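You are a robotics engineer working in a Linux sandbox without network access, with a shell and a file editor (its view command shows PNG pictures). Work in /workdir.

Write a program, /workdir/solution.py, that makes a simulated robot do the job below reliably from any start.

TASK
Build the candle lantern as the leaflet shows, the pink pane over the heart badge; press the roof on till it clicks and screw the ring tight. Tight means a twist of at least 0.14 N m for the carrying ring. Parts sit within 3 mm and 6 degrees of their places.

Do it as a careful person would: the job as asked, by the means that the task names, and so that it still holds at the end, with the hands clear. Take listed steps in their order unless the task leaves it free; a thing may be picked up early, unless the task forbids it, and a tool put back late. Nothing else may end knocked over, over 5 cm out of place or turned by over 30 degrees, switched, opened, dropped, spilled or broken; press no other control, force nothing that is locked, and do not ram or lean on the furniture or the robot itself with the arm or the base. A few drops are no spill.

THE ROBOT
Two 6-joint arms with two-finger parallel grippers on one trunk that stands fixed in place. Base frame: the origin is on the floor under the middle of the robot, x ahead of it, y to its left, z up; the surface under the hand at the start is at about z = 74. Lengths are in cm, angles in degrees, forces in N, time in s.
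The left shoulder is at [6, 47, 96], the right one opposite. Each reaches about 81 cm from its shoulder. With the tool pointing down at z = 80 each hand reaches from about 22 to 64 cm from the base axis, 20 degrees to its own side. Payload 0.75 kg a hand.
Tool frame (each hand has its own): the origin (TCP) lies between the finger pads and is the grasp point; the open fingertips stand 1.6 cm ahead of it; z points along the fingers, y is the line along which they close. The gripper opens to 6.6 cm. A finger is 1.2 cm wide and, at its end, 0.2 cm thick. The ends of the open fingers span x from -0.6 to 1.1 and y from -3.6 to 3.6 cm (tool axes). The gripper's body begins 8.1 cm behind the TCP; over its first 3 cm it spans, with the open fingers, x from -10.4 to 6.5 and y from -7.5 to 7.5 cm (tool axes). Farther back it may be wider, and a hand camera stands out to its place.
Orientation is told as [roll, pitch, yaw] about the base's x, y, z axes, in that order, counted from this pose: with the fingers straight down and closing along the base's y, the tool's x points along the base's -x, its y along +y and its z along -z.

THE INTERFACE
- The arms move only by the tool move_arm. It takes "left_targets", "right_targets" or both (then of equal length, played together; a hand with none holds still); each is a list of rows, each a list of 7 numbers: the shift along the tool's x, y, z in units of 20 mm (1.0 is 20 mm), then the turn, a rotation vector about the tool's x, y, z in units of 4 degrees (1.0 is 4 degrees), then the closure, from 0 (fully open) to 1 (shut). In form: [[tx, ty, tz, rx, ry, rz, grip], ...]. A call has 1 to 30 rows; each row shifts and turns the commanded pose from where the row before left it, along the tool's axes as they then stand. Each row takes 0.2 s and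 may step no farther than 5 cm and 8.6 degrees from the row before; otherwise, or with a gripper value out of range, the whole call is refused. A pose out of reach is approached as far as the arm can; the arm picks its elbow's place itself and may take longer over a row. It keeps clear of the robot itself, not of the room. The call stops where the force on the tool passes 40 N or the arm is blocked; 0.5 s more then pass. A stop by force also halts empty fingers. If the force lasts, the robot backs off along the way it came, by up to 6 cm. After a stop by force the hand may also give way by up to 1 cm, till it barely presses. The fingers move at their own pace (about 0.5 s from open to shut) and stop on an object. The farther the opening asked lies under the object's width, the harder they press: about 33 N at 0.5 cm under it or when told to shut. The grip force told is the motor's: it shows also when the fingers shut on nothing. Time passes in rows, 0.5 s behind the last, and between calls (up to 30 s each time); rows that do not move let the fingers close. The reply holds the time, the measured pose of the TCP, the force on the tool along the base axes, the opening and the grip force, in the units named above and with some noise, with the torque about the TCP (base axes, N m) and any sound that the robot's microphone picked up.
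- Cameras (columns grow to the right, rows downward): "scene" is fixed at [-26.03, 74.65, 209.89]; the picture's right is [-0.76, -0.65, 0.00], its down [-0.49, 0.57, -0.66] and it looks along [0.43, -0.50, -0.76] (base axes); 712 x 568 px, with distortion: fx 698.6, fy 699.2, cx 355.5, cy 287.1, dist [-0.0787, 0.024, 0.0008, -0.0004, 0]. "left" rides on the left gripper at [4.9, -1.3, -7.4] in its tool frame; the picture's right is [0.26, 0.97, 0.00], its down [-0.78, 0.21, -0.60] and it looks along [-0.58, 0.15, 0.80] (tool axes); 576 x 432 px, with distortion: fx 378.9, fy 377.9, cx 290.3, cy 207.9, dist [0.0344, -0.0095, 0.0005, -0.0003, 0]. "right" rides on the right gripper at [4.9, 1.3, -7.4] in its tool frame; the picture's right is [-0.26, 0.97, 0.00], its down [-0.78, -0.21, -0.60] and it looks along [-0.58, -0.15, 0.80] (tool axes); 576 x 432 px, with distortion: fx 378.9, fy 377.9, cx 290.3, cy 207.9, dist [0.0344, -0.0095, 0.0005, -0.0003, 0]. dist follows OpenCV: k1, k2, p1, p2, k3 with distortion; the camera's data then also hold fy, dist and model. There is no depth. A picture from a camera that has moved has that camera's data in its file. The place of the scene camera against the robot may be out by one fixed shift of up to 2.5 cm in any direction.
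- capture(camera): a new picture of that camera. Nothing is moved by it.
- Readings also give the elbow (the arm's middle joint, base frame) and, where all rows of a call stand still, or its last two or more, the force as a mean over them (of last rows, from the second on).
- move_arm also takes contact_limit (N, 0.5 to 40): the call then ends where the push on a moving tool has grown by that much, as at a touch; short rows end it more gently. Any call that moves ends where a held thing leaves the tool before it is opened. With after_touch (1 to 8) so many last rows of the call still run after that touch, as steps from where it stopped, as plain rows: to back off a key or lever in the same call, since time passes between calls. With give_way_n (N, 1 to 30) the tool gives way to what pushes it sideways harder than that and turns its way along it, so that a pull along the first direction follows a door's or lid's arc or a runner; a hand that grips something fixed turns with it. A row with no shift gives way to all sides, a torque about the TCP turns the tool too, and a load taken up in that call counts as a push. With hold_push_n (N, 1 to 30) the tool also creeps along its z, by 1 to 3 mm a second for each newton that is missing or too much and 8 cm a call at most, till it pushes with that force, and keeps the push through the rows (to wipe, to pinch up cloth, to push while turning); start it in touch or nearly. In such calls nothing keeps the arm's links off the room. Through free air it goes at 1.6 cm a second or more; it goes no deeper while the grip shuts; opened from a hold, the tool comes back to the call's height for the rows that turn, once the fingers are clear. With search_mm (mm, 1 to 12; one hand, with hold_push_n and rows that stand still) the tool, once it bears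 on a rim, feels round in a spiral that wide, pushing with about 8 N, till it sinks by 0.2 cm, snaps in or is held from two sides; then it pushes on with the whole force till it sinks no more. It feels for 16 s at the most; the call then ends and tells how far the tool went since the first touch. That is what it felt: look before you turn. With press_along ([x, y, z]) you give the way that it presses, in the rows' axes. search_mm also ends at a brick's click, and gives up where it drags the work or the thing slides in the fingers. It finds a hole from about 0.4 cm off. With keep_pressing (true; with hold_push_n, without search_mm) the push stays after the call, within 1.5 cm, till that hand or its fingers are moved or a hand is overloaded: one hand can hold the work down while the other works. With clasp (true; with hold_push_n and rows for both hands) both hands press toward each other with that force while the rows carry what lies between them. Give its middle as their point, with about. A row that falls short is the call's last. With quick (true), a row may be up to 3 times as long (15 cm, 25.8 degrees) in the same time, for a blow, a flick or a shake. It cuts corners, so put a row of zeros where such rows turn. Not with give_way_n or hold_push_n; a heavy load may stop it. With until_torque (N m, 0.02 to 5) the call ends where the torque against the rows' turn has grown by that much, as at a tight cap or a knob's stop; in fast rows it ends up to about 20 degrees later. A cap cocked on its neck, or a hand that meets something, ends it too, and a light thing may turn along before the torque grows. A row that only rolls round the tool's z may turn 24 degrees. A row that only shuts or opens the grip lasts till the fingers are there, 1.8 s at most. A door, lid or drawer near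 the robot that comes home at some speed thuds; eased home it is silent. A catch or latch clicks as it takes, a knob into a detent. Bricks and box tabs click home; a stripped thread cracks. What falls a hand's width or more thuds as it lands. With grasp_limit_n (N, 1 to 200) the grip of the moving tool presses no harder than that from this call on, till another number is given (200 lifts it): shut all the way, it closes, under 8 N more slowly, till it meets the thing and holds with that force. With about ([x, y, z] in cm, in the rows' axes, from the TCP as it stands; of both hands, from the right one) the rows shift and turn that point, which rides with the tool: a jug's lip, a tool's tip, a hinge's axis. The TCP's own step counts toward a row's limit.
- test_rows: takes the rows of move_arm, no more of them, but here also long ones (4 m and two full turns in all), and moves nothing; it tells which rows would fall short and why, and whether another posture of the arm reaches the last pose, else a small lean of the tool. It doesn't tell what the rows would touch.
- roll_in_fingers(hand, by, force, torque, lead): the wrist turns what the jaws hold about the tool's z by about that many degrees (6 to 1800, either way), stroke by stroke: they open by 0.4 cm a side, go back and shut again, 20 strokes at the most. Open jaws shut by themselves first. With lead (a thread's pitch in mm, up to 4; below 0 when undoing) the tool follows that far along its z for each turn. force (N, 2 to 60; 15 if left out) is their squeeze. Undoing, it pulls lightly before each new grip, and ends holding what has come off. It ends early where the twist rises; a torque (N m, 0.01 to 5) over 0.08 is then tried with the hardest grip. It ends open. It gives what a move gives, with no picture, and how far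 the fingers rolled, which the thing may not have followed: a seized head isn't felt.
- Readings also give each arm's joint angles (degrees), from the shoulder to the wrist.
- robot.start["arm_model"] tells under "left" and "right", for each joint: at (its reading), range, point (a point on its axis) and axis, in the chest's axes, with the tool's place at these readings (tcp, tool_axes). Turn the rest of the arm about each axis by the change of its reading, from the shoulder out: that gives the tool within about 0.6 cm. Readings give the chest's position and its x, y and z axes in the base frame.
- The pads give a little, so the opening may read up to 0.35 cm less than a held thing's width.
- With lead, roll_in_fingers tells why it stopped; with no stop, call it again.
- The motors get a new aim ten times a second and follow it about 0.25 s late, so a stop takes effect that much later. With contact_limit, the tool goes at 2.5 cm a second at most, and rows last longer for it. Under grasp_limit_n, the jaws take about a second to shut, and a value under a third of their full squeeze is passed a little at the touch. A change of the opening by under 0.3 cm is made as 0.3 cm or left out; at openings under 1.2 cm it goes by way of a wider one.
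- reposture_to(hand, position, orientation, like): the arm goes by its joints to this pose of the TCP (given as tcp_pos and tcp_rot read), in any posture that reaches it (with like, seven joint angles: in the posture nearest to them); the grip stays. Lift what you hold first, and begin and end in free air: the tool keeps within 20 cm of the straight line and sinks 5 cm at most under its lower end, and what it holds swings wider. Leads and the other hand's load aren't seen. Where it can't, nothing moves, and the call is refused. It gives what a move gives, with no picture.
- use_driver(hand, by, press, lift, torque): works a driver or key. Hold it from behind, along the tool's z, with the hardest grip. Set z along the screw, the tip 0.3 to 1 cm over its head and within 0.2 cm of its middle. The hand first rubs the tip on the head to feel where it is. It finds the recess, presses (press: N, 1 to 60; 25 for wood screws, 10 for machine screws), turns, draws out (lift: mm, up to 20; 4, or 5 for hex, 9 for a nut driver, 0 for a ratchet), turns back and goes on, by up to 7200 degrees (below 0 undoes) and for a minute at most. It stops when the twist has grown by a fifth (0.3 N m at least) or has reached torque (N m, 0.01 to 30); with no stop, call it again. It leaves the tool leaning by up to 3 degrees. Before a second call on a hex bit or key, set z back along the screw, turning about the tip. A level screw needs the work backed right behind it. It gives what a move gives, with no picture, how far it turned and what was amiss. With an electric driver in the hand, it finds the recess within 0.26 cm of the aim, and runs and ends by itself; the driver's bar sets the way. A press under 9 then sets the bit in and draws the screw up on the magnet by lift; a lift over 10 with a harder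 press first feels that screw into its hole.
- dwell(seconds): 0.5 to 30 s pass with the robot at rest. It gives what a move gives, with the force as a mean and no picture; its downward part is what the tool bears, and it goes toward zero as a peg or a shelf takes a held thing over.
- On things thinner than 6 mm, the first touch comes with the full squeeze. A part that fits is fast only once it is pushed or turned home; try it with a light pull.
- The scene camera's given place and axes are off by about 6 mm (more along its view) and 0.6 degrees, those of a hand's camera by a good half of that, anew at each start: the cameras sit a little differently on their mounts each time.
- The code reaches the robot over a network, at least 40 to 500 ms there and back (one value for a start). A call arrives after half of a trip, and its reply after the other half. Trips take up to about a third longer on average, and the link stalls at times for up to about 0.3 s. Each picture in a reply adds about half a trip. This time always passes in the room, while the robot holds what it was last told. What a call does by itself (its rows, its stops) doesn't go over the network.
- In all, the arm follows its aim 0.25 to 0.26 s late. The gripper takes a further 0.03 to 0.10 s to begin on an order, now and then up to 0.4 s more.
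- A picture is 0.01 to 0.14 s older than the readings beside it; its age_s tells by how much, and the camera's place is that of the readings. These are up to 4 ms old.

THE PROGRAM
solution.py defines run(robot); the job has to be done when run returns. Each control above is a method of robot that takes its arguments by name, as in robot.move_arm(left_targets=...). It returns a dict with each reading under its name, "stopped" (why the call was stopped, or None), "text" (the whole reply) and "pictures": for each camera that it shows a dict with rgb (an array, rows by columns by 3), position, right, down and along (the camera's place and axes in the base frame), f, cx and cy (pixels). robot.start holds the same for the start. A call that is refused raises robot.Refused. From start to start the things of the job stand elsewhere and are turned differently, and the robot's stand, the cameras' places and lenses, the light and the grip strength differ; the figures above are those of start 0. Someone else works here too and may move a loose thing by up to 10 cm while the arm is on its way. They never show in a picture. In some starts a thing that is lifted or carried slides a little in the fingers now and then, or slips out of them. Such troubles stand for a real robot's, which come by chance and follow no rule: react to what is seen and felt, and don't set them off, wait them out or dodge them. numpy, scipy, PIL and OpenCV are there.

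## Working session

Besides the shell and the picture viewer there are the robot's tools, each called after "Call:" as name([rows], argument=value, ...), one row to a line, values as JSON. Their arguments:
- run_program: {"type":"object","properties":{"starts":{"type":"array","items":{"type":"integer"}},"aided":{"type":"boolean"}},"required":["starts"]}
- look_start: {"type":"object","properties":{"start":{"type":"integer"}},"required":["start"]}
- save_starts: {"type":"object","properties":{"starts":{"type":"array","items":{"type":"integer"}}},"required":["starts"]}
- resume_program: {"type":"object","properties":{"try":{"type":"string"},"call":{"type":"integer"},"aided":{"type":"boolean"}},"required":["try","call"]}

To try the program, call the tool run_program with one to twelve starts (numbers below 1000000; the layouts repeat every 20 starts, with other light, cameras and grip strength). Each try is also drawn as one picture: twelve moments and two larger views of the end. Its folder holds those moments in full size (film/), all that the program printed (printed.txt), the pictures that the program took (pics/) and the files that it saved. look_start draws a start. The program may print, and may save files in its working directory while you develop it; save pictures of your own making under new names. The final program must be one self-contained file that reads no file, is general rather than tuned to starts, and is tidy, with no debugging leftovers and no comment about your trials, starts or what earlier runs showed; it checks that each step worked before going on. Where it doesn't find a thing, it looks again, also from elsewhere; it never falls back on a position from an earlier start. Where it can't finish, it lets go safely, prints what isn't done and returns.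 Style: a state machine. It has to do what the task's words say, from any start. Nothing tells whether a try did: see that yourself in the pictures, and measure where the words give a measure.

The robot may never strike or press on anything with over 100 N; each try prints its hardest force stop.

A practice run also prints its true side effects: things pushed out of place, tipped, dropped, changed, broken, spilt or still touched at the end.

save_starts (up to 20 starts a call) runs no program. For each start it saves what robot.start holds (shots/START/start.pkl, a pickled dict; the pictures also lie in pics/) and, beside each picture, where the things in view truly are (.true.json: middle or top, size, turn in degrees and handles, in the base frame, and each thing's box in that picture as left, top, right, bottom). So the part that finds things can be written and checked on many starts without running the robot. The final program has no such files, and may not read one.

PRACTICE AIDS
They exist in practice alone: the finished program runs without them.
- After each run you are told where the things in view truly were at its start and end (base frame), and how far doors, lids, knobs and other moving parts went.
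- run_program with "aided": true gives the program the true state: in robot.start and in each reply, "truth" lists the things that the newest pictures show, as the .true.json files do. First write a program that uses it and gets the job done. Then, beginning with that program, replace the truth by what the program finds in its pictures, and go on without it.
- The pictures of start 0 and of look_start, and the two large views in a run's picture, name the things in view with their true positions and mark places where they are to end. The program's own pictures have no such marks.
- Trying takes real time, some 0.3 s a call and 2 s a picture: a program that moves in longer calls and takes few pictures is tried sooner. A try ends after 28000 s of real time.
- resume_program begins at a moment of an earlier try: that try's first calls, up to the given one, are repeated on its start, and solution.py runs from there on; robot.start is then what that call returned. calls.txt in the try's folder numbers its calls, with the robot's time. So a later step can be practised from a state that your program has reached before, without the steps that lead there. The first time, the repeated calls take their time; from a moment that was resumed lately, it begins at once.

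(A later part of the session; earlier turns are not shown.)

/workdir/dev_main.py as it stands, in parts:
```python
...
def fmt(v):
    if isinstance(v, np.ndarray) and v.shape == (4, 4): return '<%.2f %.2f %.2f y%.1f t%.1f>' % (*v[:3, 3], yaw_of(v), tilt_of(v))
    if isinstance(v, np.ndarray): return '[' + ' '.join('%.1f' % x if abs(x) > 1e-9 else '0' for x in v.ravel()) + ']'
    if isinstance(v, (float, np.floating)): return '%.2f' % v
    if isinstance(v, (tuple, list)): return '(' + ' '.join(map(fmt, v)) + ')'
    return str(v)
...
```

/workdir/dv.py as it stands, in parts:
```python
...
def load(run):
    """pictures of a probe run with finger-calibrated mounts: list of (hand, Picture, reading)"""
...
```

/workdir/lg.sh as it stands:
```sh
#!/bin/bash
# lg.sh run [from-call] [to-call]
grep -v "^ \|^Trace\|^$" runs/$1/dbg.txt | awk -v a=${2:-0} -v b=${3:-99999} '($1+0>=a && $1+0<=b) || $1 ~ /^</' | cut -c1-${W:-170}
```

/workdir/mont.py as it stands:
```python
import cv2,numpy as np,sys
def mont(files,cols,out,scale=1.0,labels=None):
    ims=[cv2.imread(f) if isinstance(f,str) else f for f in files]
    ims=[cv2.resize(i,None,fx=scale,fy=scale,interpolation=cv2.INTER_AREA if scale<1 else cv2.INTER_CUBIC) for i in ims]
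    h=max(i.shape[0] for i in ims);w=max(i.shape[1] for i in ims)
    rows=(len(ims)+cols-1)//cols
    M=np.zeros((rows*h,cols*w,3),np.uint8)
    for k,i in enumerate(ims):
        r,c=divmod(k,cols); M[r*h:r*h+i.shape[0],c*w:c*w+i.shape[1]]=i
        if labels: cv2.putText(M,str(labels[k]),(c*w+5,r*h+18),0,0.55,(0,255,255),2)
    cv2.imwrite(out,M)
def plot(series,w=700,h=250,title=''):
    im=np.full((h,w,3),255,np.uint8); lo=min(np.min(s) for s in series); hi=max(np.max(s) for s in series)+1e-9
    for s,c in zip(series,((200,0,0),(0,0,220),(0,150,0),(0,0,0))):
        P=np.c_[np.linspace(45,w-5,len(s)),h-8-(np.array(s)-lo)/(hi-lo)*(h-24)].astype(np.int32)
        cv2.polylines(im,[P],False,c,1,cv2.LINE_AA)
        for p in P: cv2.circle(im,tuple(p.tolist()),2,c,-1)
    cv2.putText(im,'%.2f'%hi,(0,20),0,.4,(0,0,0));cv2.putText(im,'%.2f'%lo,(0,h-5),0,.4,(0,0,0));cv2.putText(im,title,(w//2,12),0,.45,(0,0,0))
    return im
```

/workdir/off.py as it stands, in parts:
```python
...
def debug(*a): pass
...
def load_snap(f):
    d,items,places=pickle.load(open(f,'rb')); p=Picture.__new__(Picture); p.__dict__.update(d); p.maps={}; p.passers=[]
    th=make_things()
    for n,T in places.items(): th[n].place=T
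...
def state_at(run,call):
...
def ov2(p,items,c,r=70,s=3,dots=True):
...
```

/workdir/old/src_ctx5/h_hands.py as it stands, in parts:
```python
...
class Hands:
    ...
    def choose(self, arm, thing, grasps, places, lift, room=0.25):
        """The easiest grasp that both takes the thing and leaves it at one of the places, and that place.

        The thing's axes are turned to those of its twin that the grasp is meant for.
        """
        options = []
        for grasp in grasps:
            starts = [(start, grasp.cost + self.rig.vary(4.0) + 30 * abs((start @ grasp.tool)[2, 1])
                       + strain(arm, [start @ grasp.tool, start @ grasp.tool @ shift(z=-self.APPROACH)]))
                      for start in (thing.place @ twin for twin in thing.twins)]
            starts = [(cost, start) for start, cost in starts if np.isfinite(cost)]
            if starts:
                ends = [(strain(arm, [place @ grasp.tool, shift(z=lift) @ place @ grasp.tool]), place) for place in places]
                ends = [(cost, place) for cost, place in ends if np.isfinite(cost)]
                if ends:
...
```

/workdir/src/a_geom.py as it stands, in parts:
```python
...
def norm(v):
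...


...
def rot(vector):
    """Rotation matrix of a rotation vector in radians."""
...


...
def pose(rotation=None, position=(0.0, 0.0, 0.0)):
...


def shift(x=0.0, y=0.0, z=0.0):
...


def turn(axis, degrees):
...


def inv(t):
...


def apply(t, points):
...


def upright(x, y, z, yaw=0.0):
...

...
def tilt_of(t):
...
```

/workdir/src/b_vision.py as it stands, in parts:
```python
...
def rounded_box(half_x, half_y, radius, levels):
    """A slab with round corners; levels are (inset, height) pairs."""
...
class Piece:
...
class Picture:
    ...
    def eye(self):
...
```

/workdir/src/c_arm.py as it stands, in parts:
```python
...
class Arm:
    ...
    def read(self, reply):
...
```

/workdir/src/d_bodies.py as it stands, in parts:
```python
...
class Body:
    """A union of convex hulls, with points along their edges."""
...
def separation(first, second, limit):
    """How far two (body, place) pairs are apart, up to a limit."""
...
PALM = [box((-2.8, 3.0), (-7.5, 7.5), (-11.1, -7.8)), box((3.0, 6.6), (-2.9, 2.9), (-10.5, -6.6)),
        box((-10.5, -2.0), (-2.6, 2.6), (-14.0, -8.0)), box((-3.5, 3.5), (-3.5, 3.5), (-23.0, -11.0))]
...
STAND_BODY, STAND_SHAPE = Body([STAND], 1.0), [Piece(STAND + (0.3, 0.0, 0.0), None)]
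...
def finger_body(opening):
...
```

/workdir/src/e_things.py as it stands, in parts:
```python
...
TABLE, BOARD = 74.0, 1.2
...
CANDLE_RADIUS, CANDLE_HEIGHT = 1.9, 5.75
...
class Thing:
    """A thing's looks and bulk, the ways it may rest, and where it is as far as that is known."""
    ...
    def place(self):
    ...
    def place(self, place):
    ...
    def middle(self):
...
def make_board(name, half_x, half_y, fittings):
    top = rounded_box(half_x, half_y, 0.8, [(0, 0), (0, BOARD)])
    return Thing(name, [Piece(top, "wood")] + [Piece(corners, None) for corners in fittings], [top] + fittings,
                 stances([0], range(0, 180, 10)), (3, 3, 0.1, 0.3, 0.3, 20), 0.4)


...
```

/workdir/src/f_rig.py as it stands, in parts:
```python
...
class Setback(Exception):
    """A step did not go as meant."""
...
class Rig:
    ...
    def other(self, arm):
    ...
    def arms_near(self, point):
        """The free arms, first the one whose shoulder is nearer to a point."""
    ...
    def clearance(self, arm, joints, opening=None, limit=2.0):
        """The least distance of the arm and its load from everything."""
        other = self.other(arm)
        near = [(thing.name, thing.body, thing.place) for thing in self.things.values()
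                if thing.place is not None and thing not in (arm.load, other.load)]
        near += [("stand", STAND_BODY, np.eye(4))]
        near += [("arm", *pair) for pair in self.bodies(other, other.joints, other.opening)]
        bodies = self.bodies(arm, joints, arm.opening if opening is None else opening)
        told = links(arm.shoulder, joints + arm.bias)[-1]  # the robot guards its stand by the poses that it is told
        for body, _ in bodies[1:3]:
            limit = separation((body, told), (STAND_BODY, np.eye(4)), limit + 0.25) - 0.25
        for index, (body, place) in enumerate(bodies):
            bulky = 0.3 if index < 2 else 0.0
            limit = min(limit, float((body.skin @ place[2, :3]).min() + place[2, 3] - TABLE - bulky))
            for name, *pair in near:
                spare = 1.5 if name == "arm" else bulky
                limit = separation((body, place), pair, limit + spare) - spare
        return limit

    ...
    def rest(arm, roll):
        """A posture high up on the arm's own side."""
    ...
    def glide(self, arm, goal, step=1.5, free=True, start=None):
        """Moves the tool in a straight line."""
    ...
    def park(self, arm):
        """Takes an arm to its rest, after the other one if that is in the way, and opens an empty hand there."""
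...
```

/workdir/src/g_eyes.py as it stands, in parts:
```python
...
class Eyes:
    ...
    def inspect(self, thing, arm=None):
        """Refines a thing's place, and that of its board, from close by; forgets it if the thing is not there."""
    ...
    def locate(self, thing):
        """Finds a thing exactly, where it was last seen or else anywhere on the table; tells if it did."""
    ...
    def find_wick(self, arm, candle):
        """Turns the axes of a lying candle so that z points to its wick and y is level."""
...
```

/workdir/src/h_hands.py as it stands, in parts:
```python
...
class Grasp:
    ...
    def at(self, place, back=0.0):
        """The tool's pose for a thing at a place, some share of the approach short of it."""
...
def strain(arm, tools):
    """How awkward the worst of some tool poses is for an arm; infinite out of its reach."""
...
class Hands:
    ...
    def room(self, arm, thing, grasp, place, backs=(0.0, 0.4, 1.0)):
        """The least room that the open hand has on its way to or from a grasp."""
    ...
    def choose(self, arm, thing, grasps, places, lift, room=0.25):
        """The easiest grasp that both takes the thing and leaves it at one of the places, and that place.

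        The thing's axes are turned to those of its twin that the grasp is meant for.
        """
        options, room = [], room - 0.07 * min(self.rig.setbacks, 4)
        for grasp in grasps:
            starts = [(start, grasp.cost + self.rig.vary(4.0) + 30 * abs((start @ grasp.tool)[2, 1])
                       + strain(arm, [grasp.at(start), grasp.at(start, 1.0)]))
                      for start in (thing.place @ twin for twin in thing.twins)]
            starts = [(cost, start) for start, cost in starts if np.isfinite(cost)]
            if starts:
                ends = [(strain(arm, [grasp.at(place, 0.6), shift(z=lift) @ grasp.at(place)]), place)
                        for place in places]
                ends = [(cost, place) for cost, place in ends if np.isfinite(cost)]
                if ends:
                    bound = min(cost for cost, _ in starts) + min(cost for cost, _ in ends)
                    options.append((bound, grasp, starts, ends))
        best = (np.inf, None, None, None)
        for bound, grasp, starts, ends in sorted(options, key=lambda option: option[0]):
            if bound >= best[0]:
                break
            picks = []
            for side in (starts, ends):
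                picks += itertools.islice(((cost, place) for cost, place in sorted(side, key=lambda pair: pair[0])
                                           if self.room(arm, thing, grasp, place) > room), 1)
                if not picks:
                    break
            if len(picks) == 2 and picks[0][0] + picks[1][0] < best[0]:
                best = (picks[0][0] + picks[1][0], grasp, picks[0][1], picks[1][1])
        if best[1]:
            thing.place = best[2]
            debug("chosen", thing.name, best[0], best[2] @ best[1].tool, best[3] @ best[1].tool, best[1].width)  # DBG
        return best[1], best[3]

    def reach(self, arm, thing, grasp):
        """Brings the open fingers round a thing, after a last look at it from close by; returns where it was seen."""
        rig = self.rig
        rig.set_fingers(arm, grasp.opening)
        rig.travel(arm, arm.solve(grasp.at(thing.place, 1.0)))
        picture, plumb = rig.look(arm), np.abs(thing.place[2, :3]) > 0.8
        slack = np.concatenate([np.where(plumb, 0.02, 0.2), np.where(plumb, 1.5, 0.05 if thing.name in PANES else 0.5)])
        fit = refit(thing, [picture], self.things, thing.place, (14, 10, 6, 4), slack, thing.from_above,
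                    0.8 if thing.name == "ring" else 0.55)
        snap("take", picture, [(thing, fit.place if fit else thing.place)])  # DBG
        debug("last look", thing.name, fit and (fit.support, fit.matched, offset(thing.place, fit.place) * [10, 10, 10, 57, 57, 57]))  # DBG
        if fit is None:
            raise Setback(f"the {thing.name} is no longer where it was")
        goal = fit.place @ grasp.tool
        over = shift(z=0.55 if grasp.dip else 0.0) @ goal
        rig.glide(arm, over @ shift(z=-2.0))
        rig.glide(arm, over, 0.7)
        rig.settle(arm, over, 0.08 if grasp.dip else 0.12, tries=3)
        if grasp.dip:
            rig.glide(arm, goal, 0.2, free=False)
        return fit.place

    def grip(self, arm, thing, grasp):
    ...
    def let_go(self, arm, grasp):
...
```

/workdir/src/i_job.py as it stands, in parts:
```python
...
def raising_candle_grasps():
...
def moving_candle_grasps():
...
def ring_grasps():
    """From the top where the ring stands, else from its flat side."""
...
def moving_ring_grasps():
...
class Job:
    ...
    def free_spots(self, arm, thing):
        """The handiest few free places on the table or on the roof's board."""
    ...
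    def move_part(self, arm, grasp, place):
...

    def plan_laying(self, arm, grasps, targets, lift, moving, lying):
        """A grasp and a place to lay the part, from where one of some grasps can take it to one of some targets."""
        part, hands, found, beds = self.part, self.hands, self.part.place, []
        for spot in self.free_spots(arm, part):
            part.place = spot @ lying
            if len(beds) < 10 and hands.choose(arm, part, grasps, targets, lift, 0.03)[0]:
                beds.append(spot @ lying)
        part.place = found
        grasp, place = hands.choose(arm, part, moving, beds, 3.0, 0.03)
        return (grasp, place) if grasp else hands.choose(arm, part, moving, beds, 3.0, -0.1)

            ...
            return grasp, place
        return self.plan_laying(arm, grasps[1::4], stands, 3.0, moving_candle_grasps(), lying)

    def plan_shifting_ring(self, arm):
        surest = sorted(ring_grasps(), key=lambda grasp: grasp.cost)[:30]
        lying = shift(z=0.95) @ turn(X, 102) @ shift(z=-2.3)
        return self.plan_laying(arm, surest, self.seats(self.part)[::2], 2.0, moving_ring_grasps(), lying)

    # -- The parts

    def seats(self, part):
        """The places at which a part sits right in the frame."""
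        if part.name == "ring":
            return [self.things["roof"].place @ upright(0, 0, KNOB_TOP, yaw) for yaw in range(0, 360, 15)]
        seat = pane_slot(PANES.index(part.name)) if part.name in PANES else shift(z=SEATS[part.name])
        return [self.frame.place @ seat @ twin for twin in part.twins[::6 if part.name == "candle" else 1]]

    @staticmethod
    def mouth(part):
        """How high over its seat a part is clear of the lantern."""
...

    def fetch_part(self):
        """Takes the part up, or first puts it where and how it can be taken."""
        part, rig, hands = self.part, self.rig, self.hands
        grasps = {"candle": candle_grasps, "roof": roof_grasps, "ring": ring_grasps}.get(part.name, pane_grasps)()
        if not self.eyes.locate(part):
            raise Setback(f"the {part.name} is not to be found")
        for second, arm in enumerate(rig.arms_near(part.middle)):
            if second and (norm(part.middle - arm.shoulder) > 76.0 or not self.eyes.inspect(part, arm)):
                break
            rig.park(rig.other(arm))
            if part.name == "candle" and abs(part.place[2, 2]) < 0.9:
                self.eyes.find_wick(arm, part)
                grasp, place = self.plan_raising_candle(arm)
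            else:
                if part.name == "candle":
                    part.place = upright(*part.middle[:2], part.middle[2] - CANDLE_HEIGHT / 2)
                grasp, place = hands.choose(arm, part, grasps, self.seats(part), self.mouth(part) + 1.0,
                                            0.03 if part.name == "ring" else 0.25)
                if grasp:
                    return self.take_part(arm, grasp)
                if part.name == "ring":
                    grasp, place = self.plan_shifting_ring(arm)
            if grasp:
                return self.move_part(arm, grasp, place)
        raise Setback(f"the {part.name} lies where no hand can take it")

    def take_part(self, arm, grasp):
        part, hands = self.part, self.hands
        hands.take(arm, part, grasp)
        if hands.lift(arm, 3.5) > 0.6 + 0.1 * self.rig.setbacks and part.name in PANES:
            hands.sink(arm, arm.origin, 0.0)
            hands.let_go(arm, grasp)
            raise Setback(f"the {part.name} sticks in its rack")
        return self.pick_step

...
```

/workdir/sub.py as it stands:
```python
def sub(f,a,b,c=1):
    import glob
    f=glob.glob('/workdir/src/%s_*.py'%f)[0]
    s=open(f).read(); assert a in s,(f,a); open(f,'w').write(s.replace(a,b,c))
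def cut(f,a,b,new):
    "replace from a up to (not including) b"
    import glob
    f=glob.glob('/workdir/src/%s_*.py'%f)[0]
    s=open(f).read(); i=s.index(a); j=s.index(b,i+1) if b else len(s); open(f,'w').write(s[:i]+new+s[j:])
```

```bash
cd /workdir && cat > p3.py <<'E'
exec(open('off.py').read())
def show(run,a,b,side='right'):
    for n,name,k,r in pickle.load(open('runs/%s/log.pkl'%run,'rb')):
        if a<=n<=b: print(n,len(k.get(side+'_targets',[])),r[side+'_tcp_pos'],r[side+'_tcp_rot'],'F',r[side+'_contact_force'],'T',r[side+'_torque'],r[side+'_opening'])
show('034_start101',317,326); print(); show('034_start101',346,356); print(); show('034_start168',351,355)
job=state_at('034_start168',352); arm=job.right
for n,name,k,r in pickle.load(open('runs/034_start168/log.pkl','rb')):
    if n==353: arm.read(r); T=arm.reading
    if n==354:
        for row in k['right_targets'][:5]:
            T=T@pose(rot(np.radians(np.array(row[3:6])*4)),np.array(row[:3])*2)
            print(fmt(T),[round(separation((Body([c],.3),T),(STAND_BODY,np.eye(4)),3),2) for c in PALM],separation((finger_body(5.8),T),(STAND_BODY,np.eye(4)),3),separation((finger_body(6.6),T),(STAND_BODY,np.eye(4)),3))
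print(arm.bias)
ims=[]
for run,f in (('034_start101','s318a_take'),('034_start101','s347a_take')):
    p,th,it=load_snap('runs/%s/%s.pkl'%(run,f)); ims.append(ov2(p,[(th['ring'],it['ring']),(th['roof board'],th['roof board'].place)],apply(it['ring'],2.3*Z),r=100,s=3))
    print(it['ring'][:3,:3],fmt(th['roof board'].place))
cv2.imwrite('v/a.png',np.hstack(ims))
E
python p3.py
```

```text
317 11 [35.32, -31.91, 81.09] [-5.0, 4.0, 52.5] F [-1.4, -0.5, -0.5] T [-0.03, 0.01, 0.02] 5.8
319 5 [35.59, -31.45, 78.45] [-3.9, 3.0, 52.3] F [3.1, 2.1, -1.5] T [-0.02, 0.04, -0.06] 5.8
320 7 [35.47, -31.79, 76.95] [-4.1, 2.9, 52.2] F [-1.3, 0.3, 13.5] T [0.22, 0.58, 0.06] 5.83
321 4 [35.48, -31.79, 76.95] [-4.0, 2.6, 52.4] F [-4.9, 0.0, 17.1] T [0.17, 0.56, 0.05] 5.81
322 4 [35.52, -31.8, 76.94] [-4.1, 2.6, 52.3] F [-5.2, -1.0, 21.1] T [0.49, 0.61, 0.15] 5.85
323 4 [35.55, -31.8, 76.93] [-4.1, 2.5, 52.3] F [-4.9, -0.8, 21.4] T [0.43, 0.58, 0.16] 5.83
324 9 [35.58, -31.77, 76.97] [-4.3, 2.5, 52.4] F [-1.4, 1.6, 7.3] T [0.22, 0.23, 0.12] 5.83
325 16 [30.75, -37.82, 113.17] [-0.1, -2.9, 20.7] F [0.4, 0.4, 0.5] T [0.04, -0.09, -0.03] 5.8
326 2 [30.78, -37.81, 113.17] [-0.1, -3.0, 20.9] F [0.7, 1.3, 0.2] T [-0.03, 0.03, -0.08] 6.61

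346 11 [34.97, -30.23, 81.67] [-7.9, 14.3, 113.0] F [-1.5, -2.3, -0.2] T [0.09, 0.02, 0.02] 1.8
348 5 [35.35, -30.33, 78.75] [-6.9, 12.9, 113.7] F [-1.7, -1.4, -1.1] T [-0.01, -0.04, -0.06] 1.8
349 6 [35.84, -30.4, 76.96] [-7.1, 12.9, 113.8] F [0.9, -0.1, -0.3] T [-0.01, 0.06, -0.01] 1.8
350 4 [35.96, -30.53, 76.97] [-7.3, 12.9, 113.6] F [1.8, 0.4, -0.2] T [-0.03, 0.05, 0.0] 1.8
351 4 [35.77, -30.63, 76.95] [-6.6, 12.9, 113.6] F [-2.1, -1.7, -0.4] T [0.03, -0.03, -0.01] 1.8
352 4 [35.79, -30.61, 76.97] [-6.6, 12.9, 113.8] F [-2.6, -1.4, -0.9] T [0.04, -0.03, -0.01] 1.8
353 6 [36.02, -30.55, 76.71] [-7.4, 13.0, 113.7] F [-1.9, -0.3, 7.7] T [-0.15, -0.01, -0.09] 1.76
354 2 [36.14, -30.52, 76.76] [-7.7, 12.7, 113.5] F [-0.2, -0.2, 1.1] T [-0.07, -0.02, -0.05] 0.0
355 2 [36.1, -30.49, 76.74] [-7.6, 12.6, 113.4] F [-1.6, -0.5, 0.6] T [0.04, -0.02, -0.01] 1.8
356 7 [35.35, -29.72, 82.07] [-7.8, 12.6, 113.2] F [0.9, -0.3, -0.9] T [0.04, 0.0, 0.01] 1.8

351 16 [20.71, -24.6, 81.16] [0.5, -11.7, -174.8] F [-1.5, -1.8, -2.2] T [0.08, -0.01, 0.05] 5.79
353 5 [20.33, -24.39, 78.62] [0.2, -11.7, -174.8] F [0.0, 0.5, -2.3] T [0.08, 0.0, -0.01] 5.79
354 6 [20.03, -24.36, 77.57] [-0.1, -11.8, -174.6] F [1.9, 0.6, 2.7] T [-0.06, 0.03, -0.01] 5.79
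355 27 [30.63, -37.03, 112.73] [0.0, -2.0, 22.2] F [-0.9, -0.9, -1.5] T [0.0, 0.01, 0.02] 5.79
<19.75 -24.70 77.60 y-167.1 t167.6> [1.32, 3, 1.64, 3] 0.5590129106852864 0.52018276633844
<19.57 -24.76 76.94 y-166.9 t167.5> [0.75, 3, 1.03, 3] 0.3861224030153245 0.3469599978322613
<19.40 -24.83 76.27 y-166.7 t167.4> [0.39, 3, 0.49, 2.97] 0.21355858441003406 0.17406203365072415
<19.40 -24.83 76.27 y-166.7 t167.4> [0.39, 3, 0.49, 2.97] 0.21355858441003406 0.17406203365072415
<19.40 -24.83 76.27 y-166.7 t167.4> [0.39, 3, 0.49, 2.97] 0.21355858441003406 0.17406203365072415
[ 1.08  0.66 -0.59  0.13  0.31  0.9 ]
[[-0.52 -0.29 -0.8 ]
 [-0.74 -0.31  0.59]
 [-0.43  0.9  -0.05]] <44.25 -24.52 74.01 y77.5 t0.1>
[[ 0.5   0.32 -0.8 ]
 [ 0.75  0.31  0.59]
 [ 0.44 -0.9  -0.09]] <44.35 -24.47 74.00 y77.6 t0.1>
```

View /workdir/v/a.png

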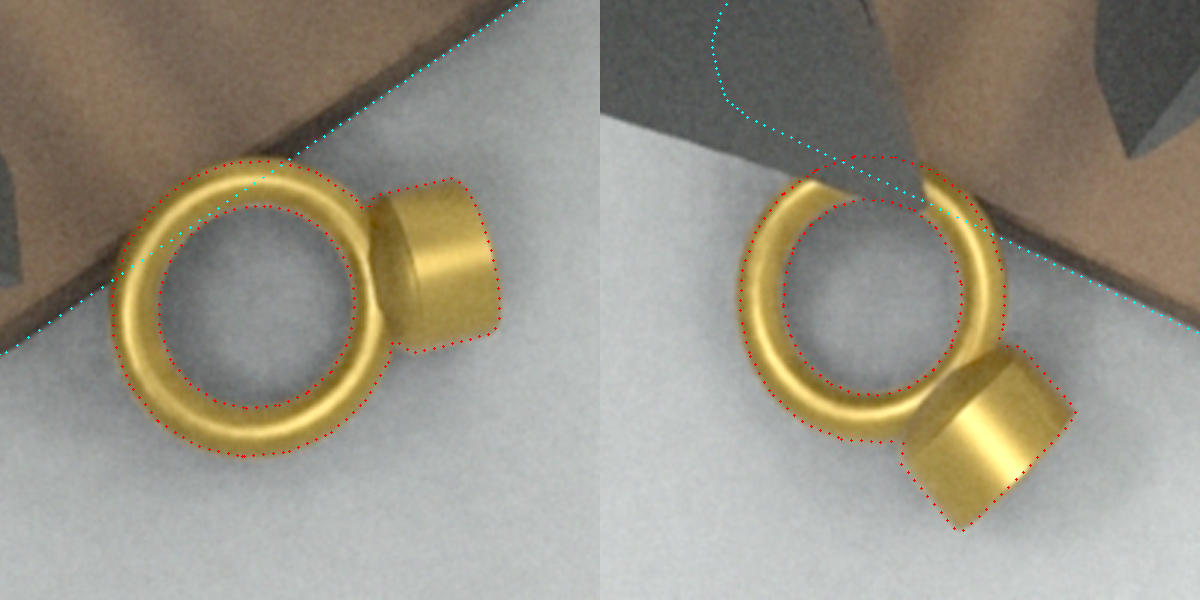

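```bash
cd /workdir && ./lg.sh 034_start101 372 400 | grep -v "sight \|gauge\|chosen ring.*3.45$" | head -12 | cut -c1-150; cat > p3.py <<'E'
exec(open('off.py').read())
job=state_at('034_start101',315); p,th,it=load_snap('runs/034_start101/s318a_take.pkl'); t=job.things['ring']; t.place=th['ring'].place; job.things['roof board'].place=th['roof board'].place
arm=job.right; print(fmt(t.place))
rows=[]
for g in moving_ring_grasps():
  for tw in t.twins:
    P=t.place@tw; T=g.at(P)
    if T[2,2]>-.5: continue
    c=g.cost+30*abs((P@g.tool)[2,1])+strain(arm,[g.at(P),g.at(P,1.)])
    if c<60: rows.append((c,g,P))
rows.sort(key=lambda r:r[0]); n=0
for c,g,P in rows:
    r=job.hands.room(arm,t,g,P)
    if r>-.15:
        T=P@g.tool; print('%.1f'%c,g.width,g.dip,'room %.2f'%r,fmt(T),'held pt',apply(T,(.32,0,.95))); n+=1
        if n>22: break
E
python p3.py
```

```text
373 884s == STATE fetch_part
377 893s inspect ring 2 (0.70 227 <38.36 -33.36 75.11 y-99.8 t104.1>)
377 893s chosen ring 54.05 <36.52 -34.36 75.45 y-30.5 t175.4> <33.05 -2.63 92.17 y-85.3 t80.5> 0.60
380 901s last look ring (1.00 210 [-0.5 -0.5 0.0 0.1 0.5 0.1])
387 914s closed 0.67 0.60
387 914s took [-1.6 -0.3 1.4 -0.1 0.2 0.2]
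388 916s lifted -1.06
388 916s == STATE fit_ring
<36.76 -34.25 74.96 y-151.4 t93.8>
34.4 4.45 0.3 room -0.08 <35.08 -32.55 75.73 y133.6 t174.0> held pt [ 34.9  -32.91  74.81]
39.6 4.45 0.3 room -0.01 <34.93 -32.75 75.75 y133.6 t174.0> held pt [ 34.75 -33.11  74.83]
40.2 0.6 0.3 room -0.05 <35.74 -32.21 76.38 y97.9 t154.7> held pt [ 35.76 -32.08  75.38]
40.2 0.6 0.3 room -0.05 <35.74 -32.21 76.38 y97.9 t154.7> held pt [ 35.76 -32.08  75.38]
44.1 4.45 0.55 room -0.08 <35.08 -32.55 75.73 y133.6 t174.0> held pt [ 34.9  -32.91  74.81]
44.5 0.6 0.3 room -0.05 <35.42 -31.51 76.13 y136.0 t156.6> held pt [ 35.76 -32.08  75.38]
44.5 0.6 0.3 room -0.05 <35.42 -31.51 76.13 y136.0 t156.6> held pt [ 35.76 -32.08  75.38]
45.0 0.6 0.3 room -0.03 <35.62 -31.96 76.37 y67.3 t170.1> held pt [ 35.76 -32.08  75.38]
45.0 0.6 0.3 room -0.03 <35.62 -31.96 76.37 y67.3 t170.1> held pt [ 35.76 -32.08  75.38]
45.3 4.45 0.55 room -0.01 <35.22 -32.37 75.60 y76.0 t160.0> held pt [ 34.9  -32.91  74.81]
46.1 0.6 0.3 room -0.14 <33.07 -32.83 75.21 y-68.3 t156.7> held pt [ 33.1  -32.17  74.46]
46.1 0.6 0.3 room -0.14 <33.07 -32.83 75.21 y-68.3 t156.7> held pt [ 33.1  -32.17  74.46]
47.1 0.6 0.3 room -0.06 <33.12 -32.61 75.37 y-10.0 t170.9> held pt [ 33.1  -32.17  74.46]
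47.1 0.6 0.3 room -0.06 <33.12 -32.61 75.37 y-10.0 t170.9> held pt [ 33.1  -32.17  74.46]
47.1 0.6 0.3 room -0.09 <34.76 -34.08 75.22 y-137.7 t179.5> held pt [ 34.44 -34.02  74.27]
47.1 0.6 0.3 room -0.09 <34.76 -34.08 75.22 y-137.7 t179.5> held pt [ 34.44 -34.02  74.27]
47.8 0.6 0.3 room 0.04 <35.35 -31.34 75.92 y127.7 t140.8> held pt [ 35.76 -32.08  75.38]
47.8 0.6 0.3 room 0.04 <35.35 -31.34 75.92 y127.7 t140.8> held pt [ 35.76 -32.08  75.38]
47.9 0.6 0.3 room -0.07 <33.11 -32.44 75.37 y-60.9 t150.5> held pt [ 33.28 -31.73  74.68]
47.9 0.6 0.3 room -0.07 <33.11 -32.44 75.37 y-60.9 t150.5> held pt [ 33.28 -31.73  74.68]
48.3 0.6 0.3 room 0.00 <33.25 -32.26 75.53 y-8.4 t162.6> held pt [ 33.28 -31.73  74.68]
48.3 0.6 0.3 room 0.00 <33.25 -32.26 75.53 y-8.4 t162.6> held pt [ 33.28 -31.73  74.68]
48.6 0.6 0.3 room -0.07 <33.12 -32.99 75.23 y-61.4 t179.5> held pt [ 33.08 -32.66  74.29]
```

```bash
cd /workdir && python - <<'E'
import glob,re
for r in sorted(glob.glob('runs/02[567]_*')+glob.glob('runs/03[24]_*'),key=lambda r:(int(r.split('start')[1])%20,r)):
    L=open(r+'/dbg.txt').read().split('\n'); out=[]
    for i,l in enumerate(L):
        if 'last look ring' in l and 'chosen ring' in L[i-1]:
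            w=L[i-1].split()[-1]; nxt=' '.join(L[i+1:i+5])
            m=re.search(r'closed (\S+)',L[i+1]); t=re.search(r'took \[(\S+) (\S+) (\S+)',L[i+2])
            out.append('%s:%s%s%s'%(w,m[1] if m else 'X','/z'+t[3] if t else '','SLIP' if 'left the tool' in nxt else ''))
    print(int(r.split('start')[1])%20,' '.join(out),end=' | ')
E
```

```text
0 3.45:3.46/z0.9 | 0 3.45:3.43/z2.7 | 0 3.45:3.44/z1.1 | 1 0.60:0.72/z3.8 3.45:3.28/z1.5 | 1 4.45:X 0.60:0.00 0.60:0.67/z1.4 | 2 3.45:3.43/z3.6 | 2 3.45:3.45/z2.7 | 3 3.45:3.46/z1.1 3.45:3.27/z2.7 | 3 3.45:3.47/z1.7 3.45:3.35/z3.0 | 3 3.45:3.46/z1.3 3.45:3.39/z3.2 | 4 0.60:0.68/z-1.1SLIP 0.60:0.00 3.45:3.46/z1.6 | 4 0.60:0.70/z-0.3 | 4 0.60:0.70/z3.8 | 4 0.60:0.68/z0.4 | 5 3.45:3.45/z0.7 | 6 3.45:3.45/z3.0 | 6 3.45:3.45/z2.6 | 7 3.45:3.45/z-0.4 | 7 3.45:3.45/z0.1 | 8 0.60:X 4.45:4.21/z7.5 3.45:3.35/z1.4 | 8 4.45:4.51/z4.2 3.45:3.47/z3.1 | 8 4.45:4.52/z1.3 3.45:3.47/z3.5 | 8 4.45:X 4.45:X 4.45:4.55/z3.0 3.45:3.45/z3.6 | 8 4.45:4.52/z2.9SLIP 0.60:X | 8 4.45:X 4.45:4.51/z0.7 3.45:3.33/z1.4 | 8 4.45:4.52/z0.1 3.45:3.37/z2.8 | 8 4.45:4.53/z-0.3 3.45:3.32/z2.8 | 8 4.45:4.51/z0.4 3.45:3.46/z2.3 | 9 3.45:3.47/z4.0 | 10 0.60:0.68/z0.4 | 11 3.45:3.36/z1.8SLIP 0.60:0.70/z0.2 | 12 3.45:3.48/z3.2 | 12 3.45:3.43/z3.4 | 13 3.45:3.47/z1.1 | 13 3.45:3.45/z-1.4 | 13 3.45:3.45/z-0.2 | 14 3.45:3.36/z2.9 | 14 3.45:3.26/z3.3 | 15 3.45:X 0.60:0.71/z-0.3 | 15 3.45:3.35/z0.1 | 16 0.60:0.70/z0.7 | 16 0.60:0.70/z1.5 | 17 3.45:3.46/z2.5 3.45:3.33/z1.5 | 17 3.45:3.46/z4.1 3.45:3.33/z1.7 | 18 0.60:0.67/z3.6 | 18 0.60:0.65/z2.7 | 18 0.60:0.70/z2.4 | 18 0.60:0.72/z2.3 | 19 3.45:3.38/z2.6 | 19 3.45:3.37/z2.3 | 
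```

```bash
cd /workdir && for r in 034_start208 034_start103 034_start102; do echo == $r; awk '/STATE fit_roof/,/push 14/' runs/$r/dbg.txt | grep -v "sink\|hover" | cut -c1-175; done
```

```text
== 034_start208
369 793s == STATE fit_roof
380 819s gauge left 64 0.68 [0.7 0.2 -0.2 -0.1 0.1 0.2] (136 0.87 [1.5 -0.8 0.9 0.5 0.2 0.5])
380 819s gauge left 113 0.72 [-0.1 -2.0 -0.0 -0.2 -0.0 0.2] (140 0.90 [1.2 -0.0 1.3 -0.4 1.1 -0.1])
380 819s gauge right 0 0.00 [0 0 0 0 0 0] None
380 819s gauged [1.3 -0.6 0.8 -0.1 0.8 0.2] [0.6 0.7 0.8 0.5 0.4 0.6]
385 827s sunk [0.3 -1.3 -0.9] False
389 833s sunk [-0.5 -0.8 -1.6] False
394 841s sunk [-1.4 -1.6 0.2] False
396 844s lifted 2.38
405 860s gauge left 50 0.65 [0.9 -0.1 -0.1 -0.1 0.1 0.1] (125 0.80 [-0.4 -0.1 1.4 -0.0 -0.1 0.2])
405 860s gauge left 78 0.62 [0.1 -1.3 -0.2 0.0 -0.0 0.1] (133 0.86 [0.0 0.9 1.8 -0.4 0.1 0.1])
405 860s gauge right 0 0.00 [0 0 0 0 0 0] None
405 860s gauged [0.1 -0.1 1.1 -0.4 -0.1 0.1] [0.6 0.7 1.0 0.6 0.5 0.7]
411 870s sunk [-0.5 0.7 -3.5] False
416 877s sunk [0.3 -0.8 -1.7] False
424 889s sunk [-0.8 0.7 -4.7] False
426 892s lifted 2.36
435 908s gauge left 51 0.65 [0.8 -0.3 -0.1 -0.1 0.1 0.2] (128 0.82 [-0.3 0.1 2.3 -0.1 0.6 -0.1])
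435 908s gauge left 94 0.74 [0.2 -1.4 -0.2 -0.0 -0.0 0.2] (123 0.79 [-0.2 1.2 2.6 -0.5 0.7 -0.3])
435 908s gauge right 0 0.00 [0 0 0 0 0 0] None
435 908s gauged [-0.0 0.2 2.0 -0.4 0.6 -0.2] [0.6 0.7 1.0 0.5 0.5 0.6]
438 913s sunk [-1.4 -1.0 -5.0] True
438 913s INSERTED roof 2 [1.1 1.3]
439 915s push 14.00 [0.0 0.0 -0.2]
== 034_start103
312 719s == STATE fit_roof
322 740s gauge left 100 0.70 [-0.1 -0.1 0.3 -0.1 0.1 0.1] (138 0.87 [1.6 -0.0 1.4 0.4 -0.6 0.2])
322 740s gauge left 78 0.75 [-0.4 -0.4 -0.3 -0.0 0.0 -0.0] (137 0.80 [2.6 0.3 2.6 -0.3 -0.5 -0.1])
322 740s gauge right 0 0.00 [0 0 0 0 0 0] (215 0.88 [2.1 0.2 1.8 0.3 -0.1 0.1])
322 740s gauged [2.2 -0.0 1.6 0.2 -0.4 -0.1] [0.5 0.6 0.6 0.3 0.3 0.5]
329 754s sunk [1.4 1.5 -2.5] False
333 761s sunk [1.3 2.2 -2.3] False
341 775s sunk [1.8 -0.1 -4.1] False
343 778s lifted 1.97
350 793s gauge left 93 0.68 [-0.1 -0.2 0.2 -0.1 0.1 0.1] (125 0.81 [0.5 -0.6 1.5 -0.6 -0.1 0.3])
350 793s gauge left 49 0.71 [0.0 0.1 -0.1 -0.0 0.0 -0.0] (123 0.78 [0.4 -0.3 1.7 -1.4 0.6 -0.2])
350 793s gauge right 0 0.00 [0 0 0 0 0 0] (216 0.89 [-0.1 -1.0 1.7 -0.6 0.9 0.1])
350 793s gauged [0.3 -0.5 1.7 -0.7 0.6 -0.0] [0.6 0.6 0.8 0.3 0.3 0.5]
355 803s sunk [-0.3 0.0 -6.0] True
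355 803s INSERTED roof 1 [0 0]
356 805s push 14.00 [-0.0 -0.1 -0.0]
== 034_start102
312 733s == STATE fit_roof
322 755s gauge left 90 0.71 [-0.4 -0.1 -0.2 -0.1 0.2 0.3] (137 0.86 [1.7 -1.0 0.7 0.5 -0.7 -0.1])
322 755s gauge left 106 0.69 [-0.0 -0.4 -0.3 -0.1 -0.1 0.2] (141 0.86 [2.2 0.1 1.2 -0.1 0.1 -0.4])
322 755s gauge right 0 0.00 [0 0 0 0 0 0] None
322 755s gauged [2.2 -1.0 0.4 0.0 -0.3 -0.3] [0.6 0.6 0.8 0.5 0.5 0.6]
325 762s sunk [1.1 -2.3 -1.0] False
332 774s sunk [-0.3 -1.2 -1.6] False
338 784s sunk [1.4 -0.4 -4.8] False
340 787s lifted 1.59
349 806s gauge left 79 0.65 [-0.3 0.0 -0.1 -0.1 0.1 0.6] (130 0.81 [-0.4 -0.9 1.9 -0.9 0.1 -0.2])
349 806s gauge left 96 0.72 [-0.1 -0.3 -0.3 -0.1 -0.1 0.2] (124 0.76 [-0.4 0.4 2.8 -1.3 0.7 -0.2])
349 806s gauge right 0 0.00 [0 0 0 0 0 0] None
349 806s gauged [-0.3 -0.7 1.9 -1.2 0.4 -0.2] [0.6 0.6 0.9 0.5 0.5 0.6]
353 814s sunk [-0.5 -0.4 -6.3] True
353 814s INSERTED roof 1 [0 0]
354 816s push 14.00 [0.0 -0.0 -0.0]
```

```bash
cd /workdir && cat > e1.py <<'E'
from sub import *
sub('f','limit + 0.25) - 0.25','limit + 0.45) - 0.45')
sub('h','''        options, room = [], room - 0.07 * min(self.rig.setbacks, 4)
''','''        options = []
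''')
sub('h','''            for side in (starts, ends):
                picks += itertools.islice(((cost, place) for cost, place in sorted(side, key=lambda pair: pair[0])
                                           if self.room(arm, thing, grasp, place) > room), 1)
''','''            for side, least in ((starts, room), (ends, max(room, 0.03))):
                picks += itertools.islice(((cost, place) for cost, place in sorted(side, key=lambda pair: pair[0])
                                           if self.room(arm, thing, grasp, place) > least), 1)
''')
sub('h','''        rig.glide(arm, over, 0.7)
''','''        rig.glide(arm, over, 0.7)
        debug("short", (inv(over) @ arm.tool)[2, 3] * -10)  # DBG
        if (inv(over) @ arm.tool)[2, 3] < -0.35:
            self.let_go(arm, grasp)
            raise Setback(f"the fingers do not get down round the {thing.name}")
''')
sub('e','''    top = rounded_box(half_x, half_y, 0.8, [(0, 0), (0, BOARD)])
    return Thing(name, [Piece(top, "wood")] + [Piece(corners, None) for corners in fittings], [top] + fittings,
''','''    top, bulk = (rounded_box(half_x + spare, half_y + spare, 0.8, [(0, 0), (0, BOARD)]) for spare in (0.0, 0.15))
    return Thing(name, [Piece(top, "wood")] + [Piece(corners, None) for corners in fittings], [bulk] + fittings,
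''')
cut('i','    def plan_laying(','    # -- The parts\n','''    def plan_laying(self, arm, grasps, targets, lift, moving, lying, room):
        """A grasp and a place to lay the part, from where one of some grasps can take it to one of some targets."""
        part, found, beds = self.part, self.part.place, []
        for spot in self.free_spots(arm, part):
            part.place = spot @ lying
            if len(beds) < 10 and self.hands.choose(arm, part, grasps, targets, lift, 0.03)[0]:
                beds.append(spot @ lying)
        part.place = found
        return self.hands.choose(arm, part, moving, beds, 3.0, room)

    def plan_raising_candle(self, arm, room):
        grasps, stands = raising_candle_grasps(), self.free_spots(arm, self.part)
        lying = shift(z=CANDLE_RADIUS) @ turn(Y, 90) @ shift(z=-CANDLE_HEIGHT / 2)
        grasp, place = self.hands.choose(arm, self.part, grasps, stands, 3.0, room)
        if grasp:
            return grasp, place
        return self.plan_laying(arm, grasps[1::4], stands, 3.0, moving_candle_grasps(), lying, room)

    def plan_shifting_ring(self, arm, room):
        surest = sorted(ring_grasps(), key=lambda grasp: grasp.cost)[:30]
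        lying = shift(z=0.95) @ turn(X, 102) @ shift(z=-2.3)
        return self.plan_laying(arm, surest, self.seats(self.part)[::2], 2.0, moving_ring_grasps(), lying, room)

''')
cut('i','    def fetch_part(','    def take_part(','''    def plan_fetch(self, arm):
        """A grasp for the part and, if it has to be put elsewhere first, the place for that."""
        part, lying = self.part, self.part.name == "candle" and abs(self.part.place[2, 2]) < 0.9
        grasps = {"candle": candle_grasps, "roof": roof_grasps, "ring": ring_grasps}.get(part.name, pane_grasps)()
        if lying:
            self.eyes.find_wick(arm, part)
        elif part.name == "candle":
            part.place = upright(*part.middle[:2], part.middle[2] - CANDLE_HEIGHT / 2)
        for room in (0.03, -0.1, -0.25) if lying or part.name == "ring" else (0.25, 0.1, -0.03):
            if lying:
                grasp, place = self.plan_raising_candle(arm, room)
            else:
                grasp, place = self.hands.choose(arm, part, grasps, self.seats(part), self.mouth(part) + 1.0, room)[0], None
            if grasp is None and part.name == "ring":
                grasp, place = self.plan_shifting_ring(arm, room)
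            if grasp:
                return grasp, place
        return None, None

    def fetch_part(self):
        part, rig = self.part, self.rig
        if not self.eyes.locate(part):
            raise Setback(f"the {part.name} is not to be found")
        for second, arm in enumerate(rig.arms_near(part.middle)):
            if second and (norm(part.middle - arm.shoulder) > 76.0 or not self.eyes.inspect(part, arm)):
                break
            rig.park(rig.other(arm))
            grasp, place = self.plan_fetch(arm)
            if grasp:
                return self.take_part(arm, grasp) if place is None else self.move_part(arm, grasp, place)
        raise Setback(f"the {part.name} lies where no hand can take it")

''')
sub('i','''            if lying:
                grasp, place = self.plan_raising_candle(arm, room)
            else:
                grasp, place = self.hands.choose(arm, part, grasps, self.seats(part), self.mouth(part) + 1.0, room)[0], None
            if grasp is None and part.name == "ring":
                grasp, place = self.plan_shifting_ring(arm, room)
            if grasp:
                return grasp, place
''','''            if not lying:
                grasp, _ = self.hands.choose(arm, part, grasps, self.seats(part), self.mouth(part) + 1.0, room)
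                if grasp:
                    return grasp, None
            if lying or part.name == "ring":
                grasp, place = (self.plan_raising_candle if lying else self.plan_shifting_ring)(arm, room)
                if grasp:
                    return grasp, place
''')
E
python e1.py && cat > t22.py <<'E'
"replay the first ring plan of old runs"
exec(open('off.py').read())
R=sorted(glob.glob('runs/02[67]_*')+glob.glob('runs/03[24]_*'),key=lambda r:(int(r.split('start')[1])%20,r))[int(sys.argv[1])::2]
for r in R:
    L=open(r+'/dbg.txt').read().split('\n')
    i=next(i for i,l in enumerate(L) if 'last look ring' in l and 'chosen ring' in L[i-1]); c=int(L[i].split()[0])
    try: p,th,it=load_snap(glob.glob(r+'/s%03da_take.pkl'%c)[0])
    except Exception: continue
    job=state_at(r[5:],c); t=job.things['ring']; t.place=th['ring'].place; job.things['roof board'].place=th['roof board'].place; arm=job.right; job.rig.setbacks=0
    job.left.joints=job.rig.rest(job.left,0.); t0=time.time()
    g,pl=job.plan_fetch(arm)
    if g: T=t.place@g.tool; print(int(r.split('start')[1])%20,r[5:],'was',L[i-1].split()[-1],'now','direct' if pl is None else 'move',g.width,g.dip,'room %.2f'%job.hands.room(arm,t,g,t.place),'lean %.0f'%(180-tilt_of(T)),'%.0fs'%(time.time()-t0),flush=True)
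    else: print(r,'FAIL')
E
(python t22.py 0 > o0.txt 2>&1 & python t22.py 1 > o1.txt 2>&1; wait); sort -n o0.txt o1.txt
```

```text
0 027_start80 was 3.45 now direct 3.45 0.3 room 0.20 lean 11 1s
0 032_start100 was 3.45 now direct 3.45 0.3 room 0.34 lean 11 1s
1 026_start61 was 0.60 now move 0.6 0.55 room 0.14 lean 34 5s
1 034_start101 was 4.45 now move 0.6 0.55 room 0.08 lean 25 5s
2 026_start62 was 3.45 now direct 3.45 0.3 room 0.04 lean 13 1s
2 034_start102 was 3.45 now direct 3.45 0.3 room 0.08 lean 12 1s
3 026_start63 was 3.45 now move 3.45 0.3 room 0.24 lean 23 2s
3 027_start83 was 3.45 now move 3.45 0.3 room 0.22 lean 23 2s
3 034_start103 was 3.45 now move 3.45 0.3 room 0.26 lean 23 2s
4 026_start64 was 0.60 now direct 0.6 0.3 room 0.21 lean 29 1s
4 027_start84 was 0.60 now direct 0.6 0.3 room 0.06 lean 10 2s
4 032_start104 was 0.60 now direct 0.6 0.3 room 0.06 lean 9 1s
4 032_start124 was 0.60 now direct 0.6 0.3 room 0.06 lean 5 1s
5 027_start85 was 3.45 now direct 3.45 0.3 room 0.10 lean 21 1s
6 026_start66 was 3.45 now direct 3.45 0.3 room 0.15 lean 23 1s
6 032_start106 was 3.45 now direct 3.45 0.3 room 0.10 lean 23 1s
7 027_start87 was 3.45 now direct 3.45 0.55 room 0.10 lean 33 1s
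7 032_start107 was 3.45 now direct 3.45 0.3 room 0.33 lean 31 1s
8 026_start68 was 0.60 now direct 0.6 0.3 room 0.00 lean 54 10s
8 027_start88 was 4.45 now move 4.45 0.55 room 0.07 lean 15 5s
8 032_start108 was 4.45 now move 4.45 0.55 room 0.07 lean 15 4s
8 032_start128 was 4.45 now move 4.45 0.55 room 0.08 lean 13 5s
8 032_start148 was 4.45 now move 4.45 0.55 room 0.28 lean 15 5s
8 034_start168 was 4.45 now move 4.45 0.55 room 0.31 lean 28 5s
8 034_start188 was 4.45 now move 4.45 0.55 room 0.30 lean 29 5s
8 034_start208 was 4.45 now move 4.45 0.55 room 0.26 lean 28 5s
8 034_start228 was 4.45 now move 4.45 0.55 room 0.10 lean 15 4s
9 027_start89 was 3.45 now direct 3.45 0.3 room 0.15 lean 36 1s
10 027_start90 was 0.60 now direct 0.6 0.3 room 0.19 lean 19 2s
11 027_start91 was 3.45 now direct 3.45 0.3 room 0.24 lean 32 1s
12 027_start92 was 3.45 now direct 3.45 0.3 room 0.18 lean 25 1s
12 032_start112 was 3.45 now direct 3.45 0.3 room 0.08 lean 24 1s
13 027_start93 was 3.45 now direct 3.45 0.3 room 0.56 lean 25 0s
13 032_start113 was 3.45 now direct 3.45 0.3 room 0.56 lean 26 0s
14 026_start74 was 3.45 now direct 3.45 0.3 room 0.07 lean 12 1s
14 034_start114 was 3.45 now direct 3.45 0.3 room 0.14 lean 24 1s
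15 026_start75 was 3.45 now direct 3.45 0.3 room 0.23 lean 9 1s
15 034_start115 was 3.45 now direct 3.45 0.3 room 0.07 lean 8 1s
16 026_start76 was 0.60 now direct 0.6 0.3 room 0.22 lean 13 2s
16 034_start116 was 0.60 now direct 0.6 0.3 room 0.19 lean 12 1s
17 026_start77 was 3.45 now move 3.45 0.3 room 0.03 lean 16 2s
17 034_start117 was 3.45 now move 3.45 0.55 room 0.16 lean 24 2s
18 026_start78 was 0.60 now direct 0.6 0.3 room 0.05 lean 12 2s
18 027_start98 was 0.60 now direct 0.6 0.3 room 0.25 lean 13 2s
18 032_start118 was 0.60 now direct 0.6 0.3 room 0.20 lean 13 2s
18 032_start138 was 0.60 now direct 0.6 0.3 room 0.25 lean 12 2s
19 026_start79 was 3.45 now direct 0.6 0.3 room 0.19 lean 26 2s
19 034_start119 was 3.45 now direct 0.6 0.3 room 0.13 lean 18 3s
```

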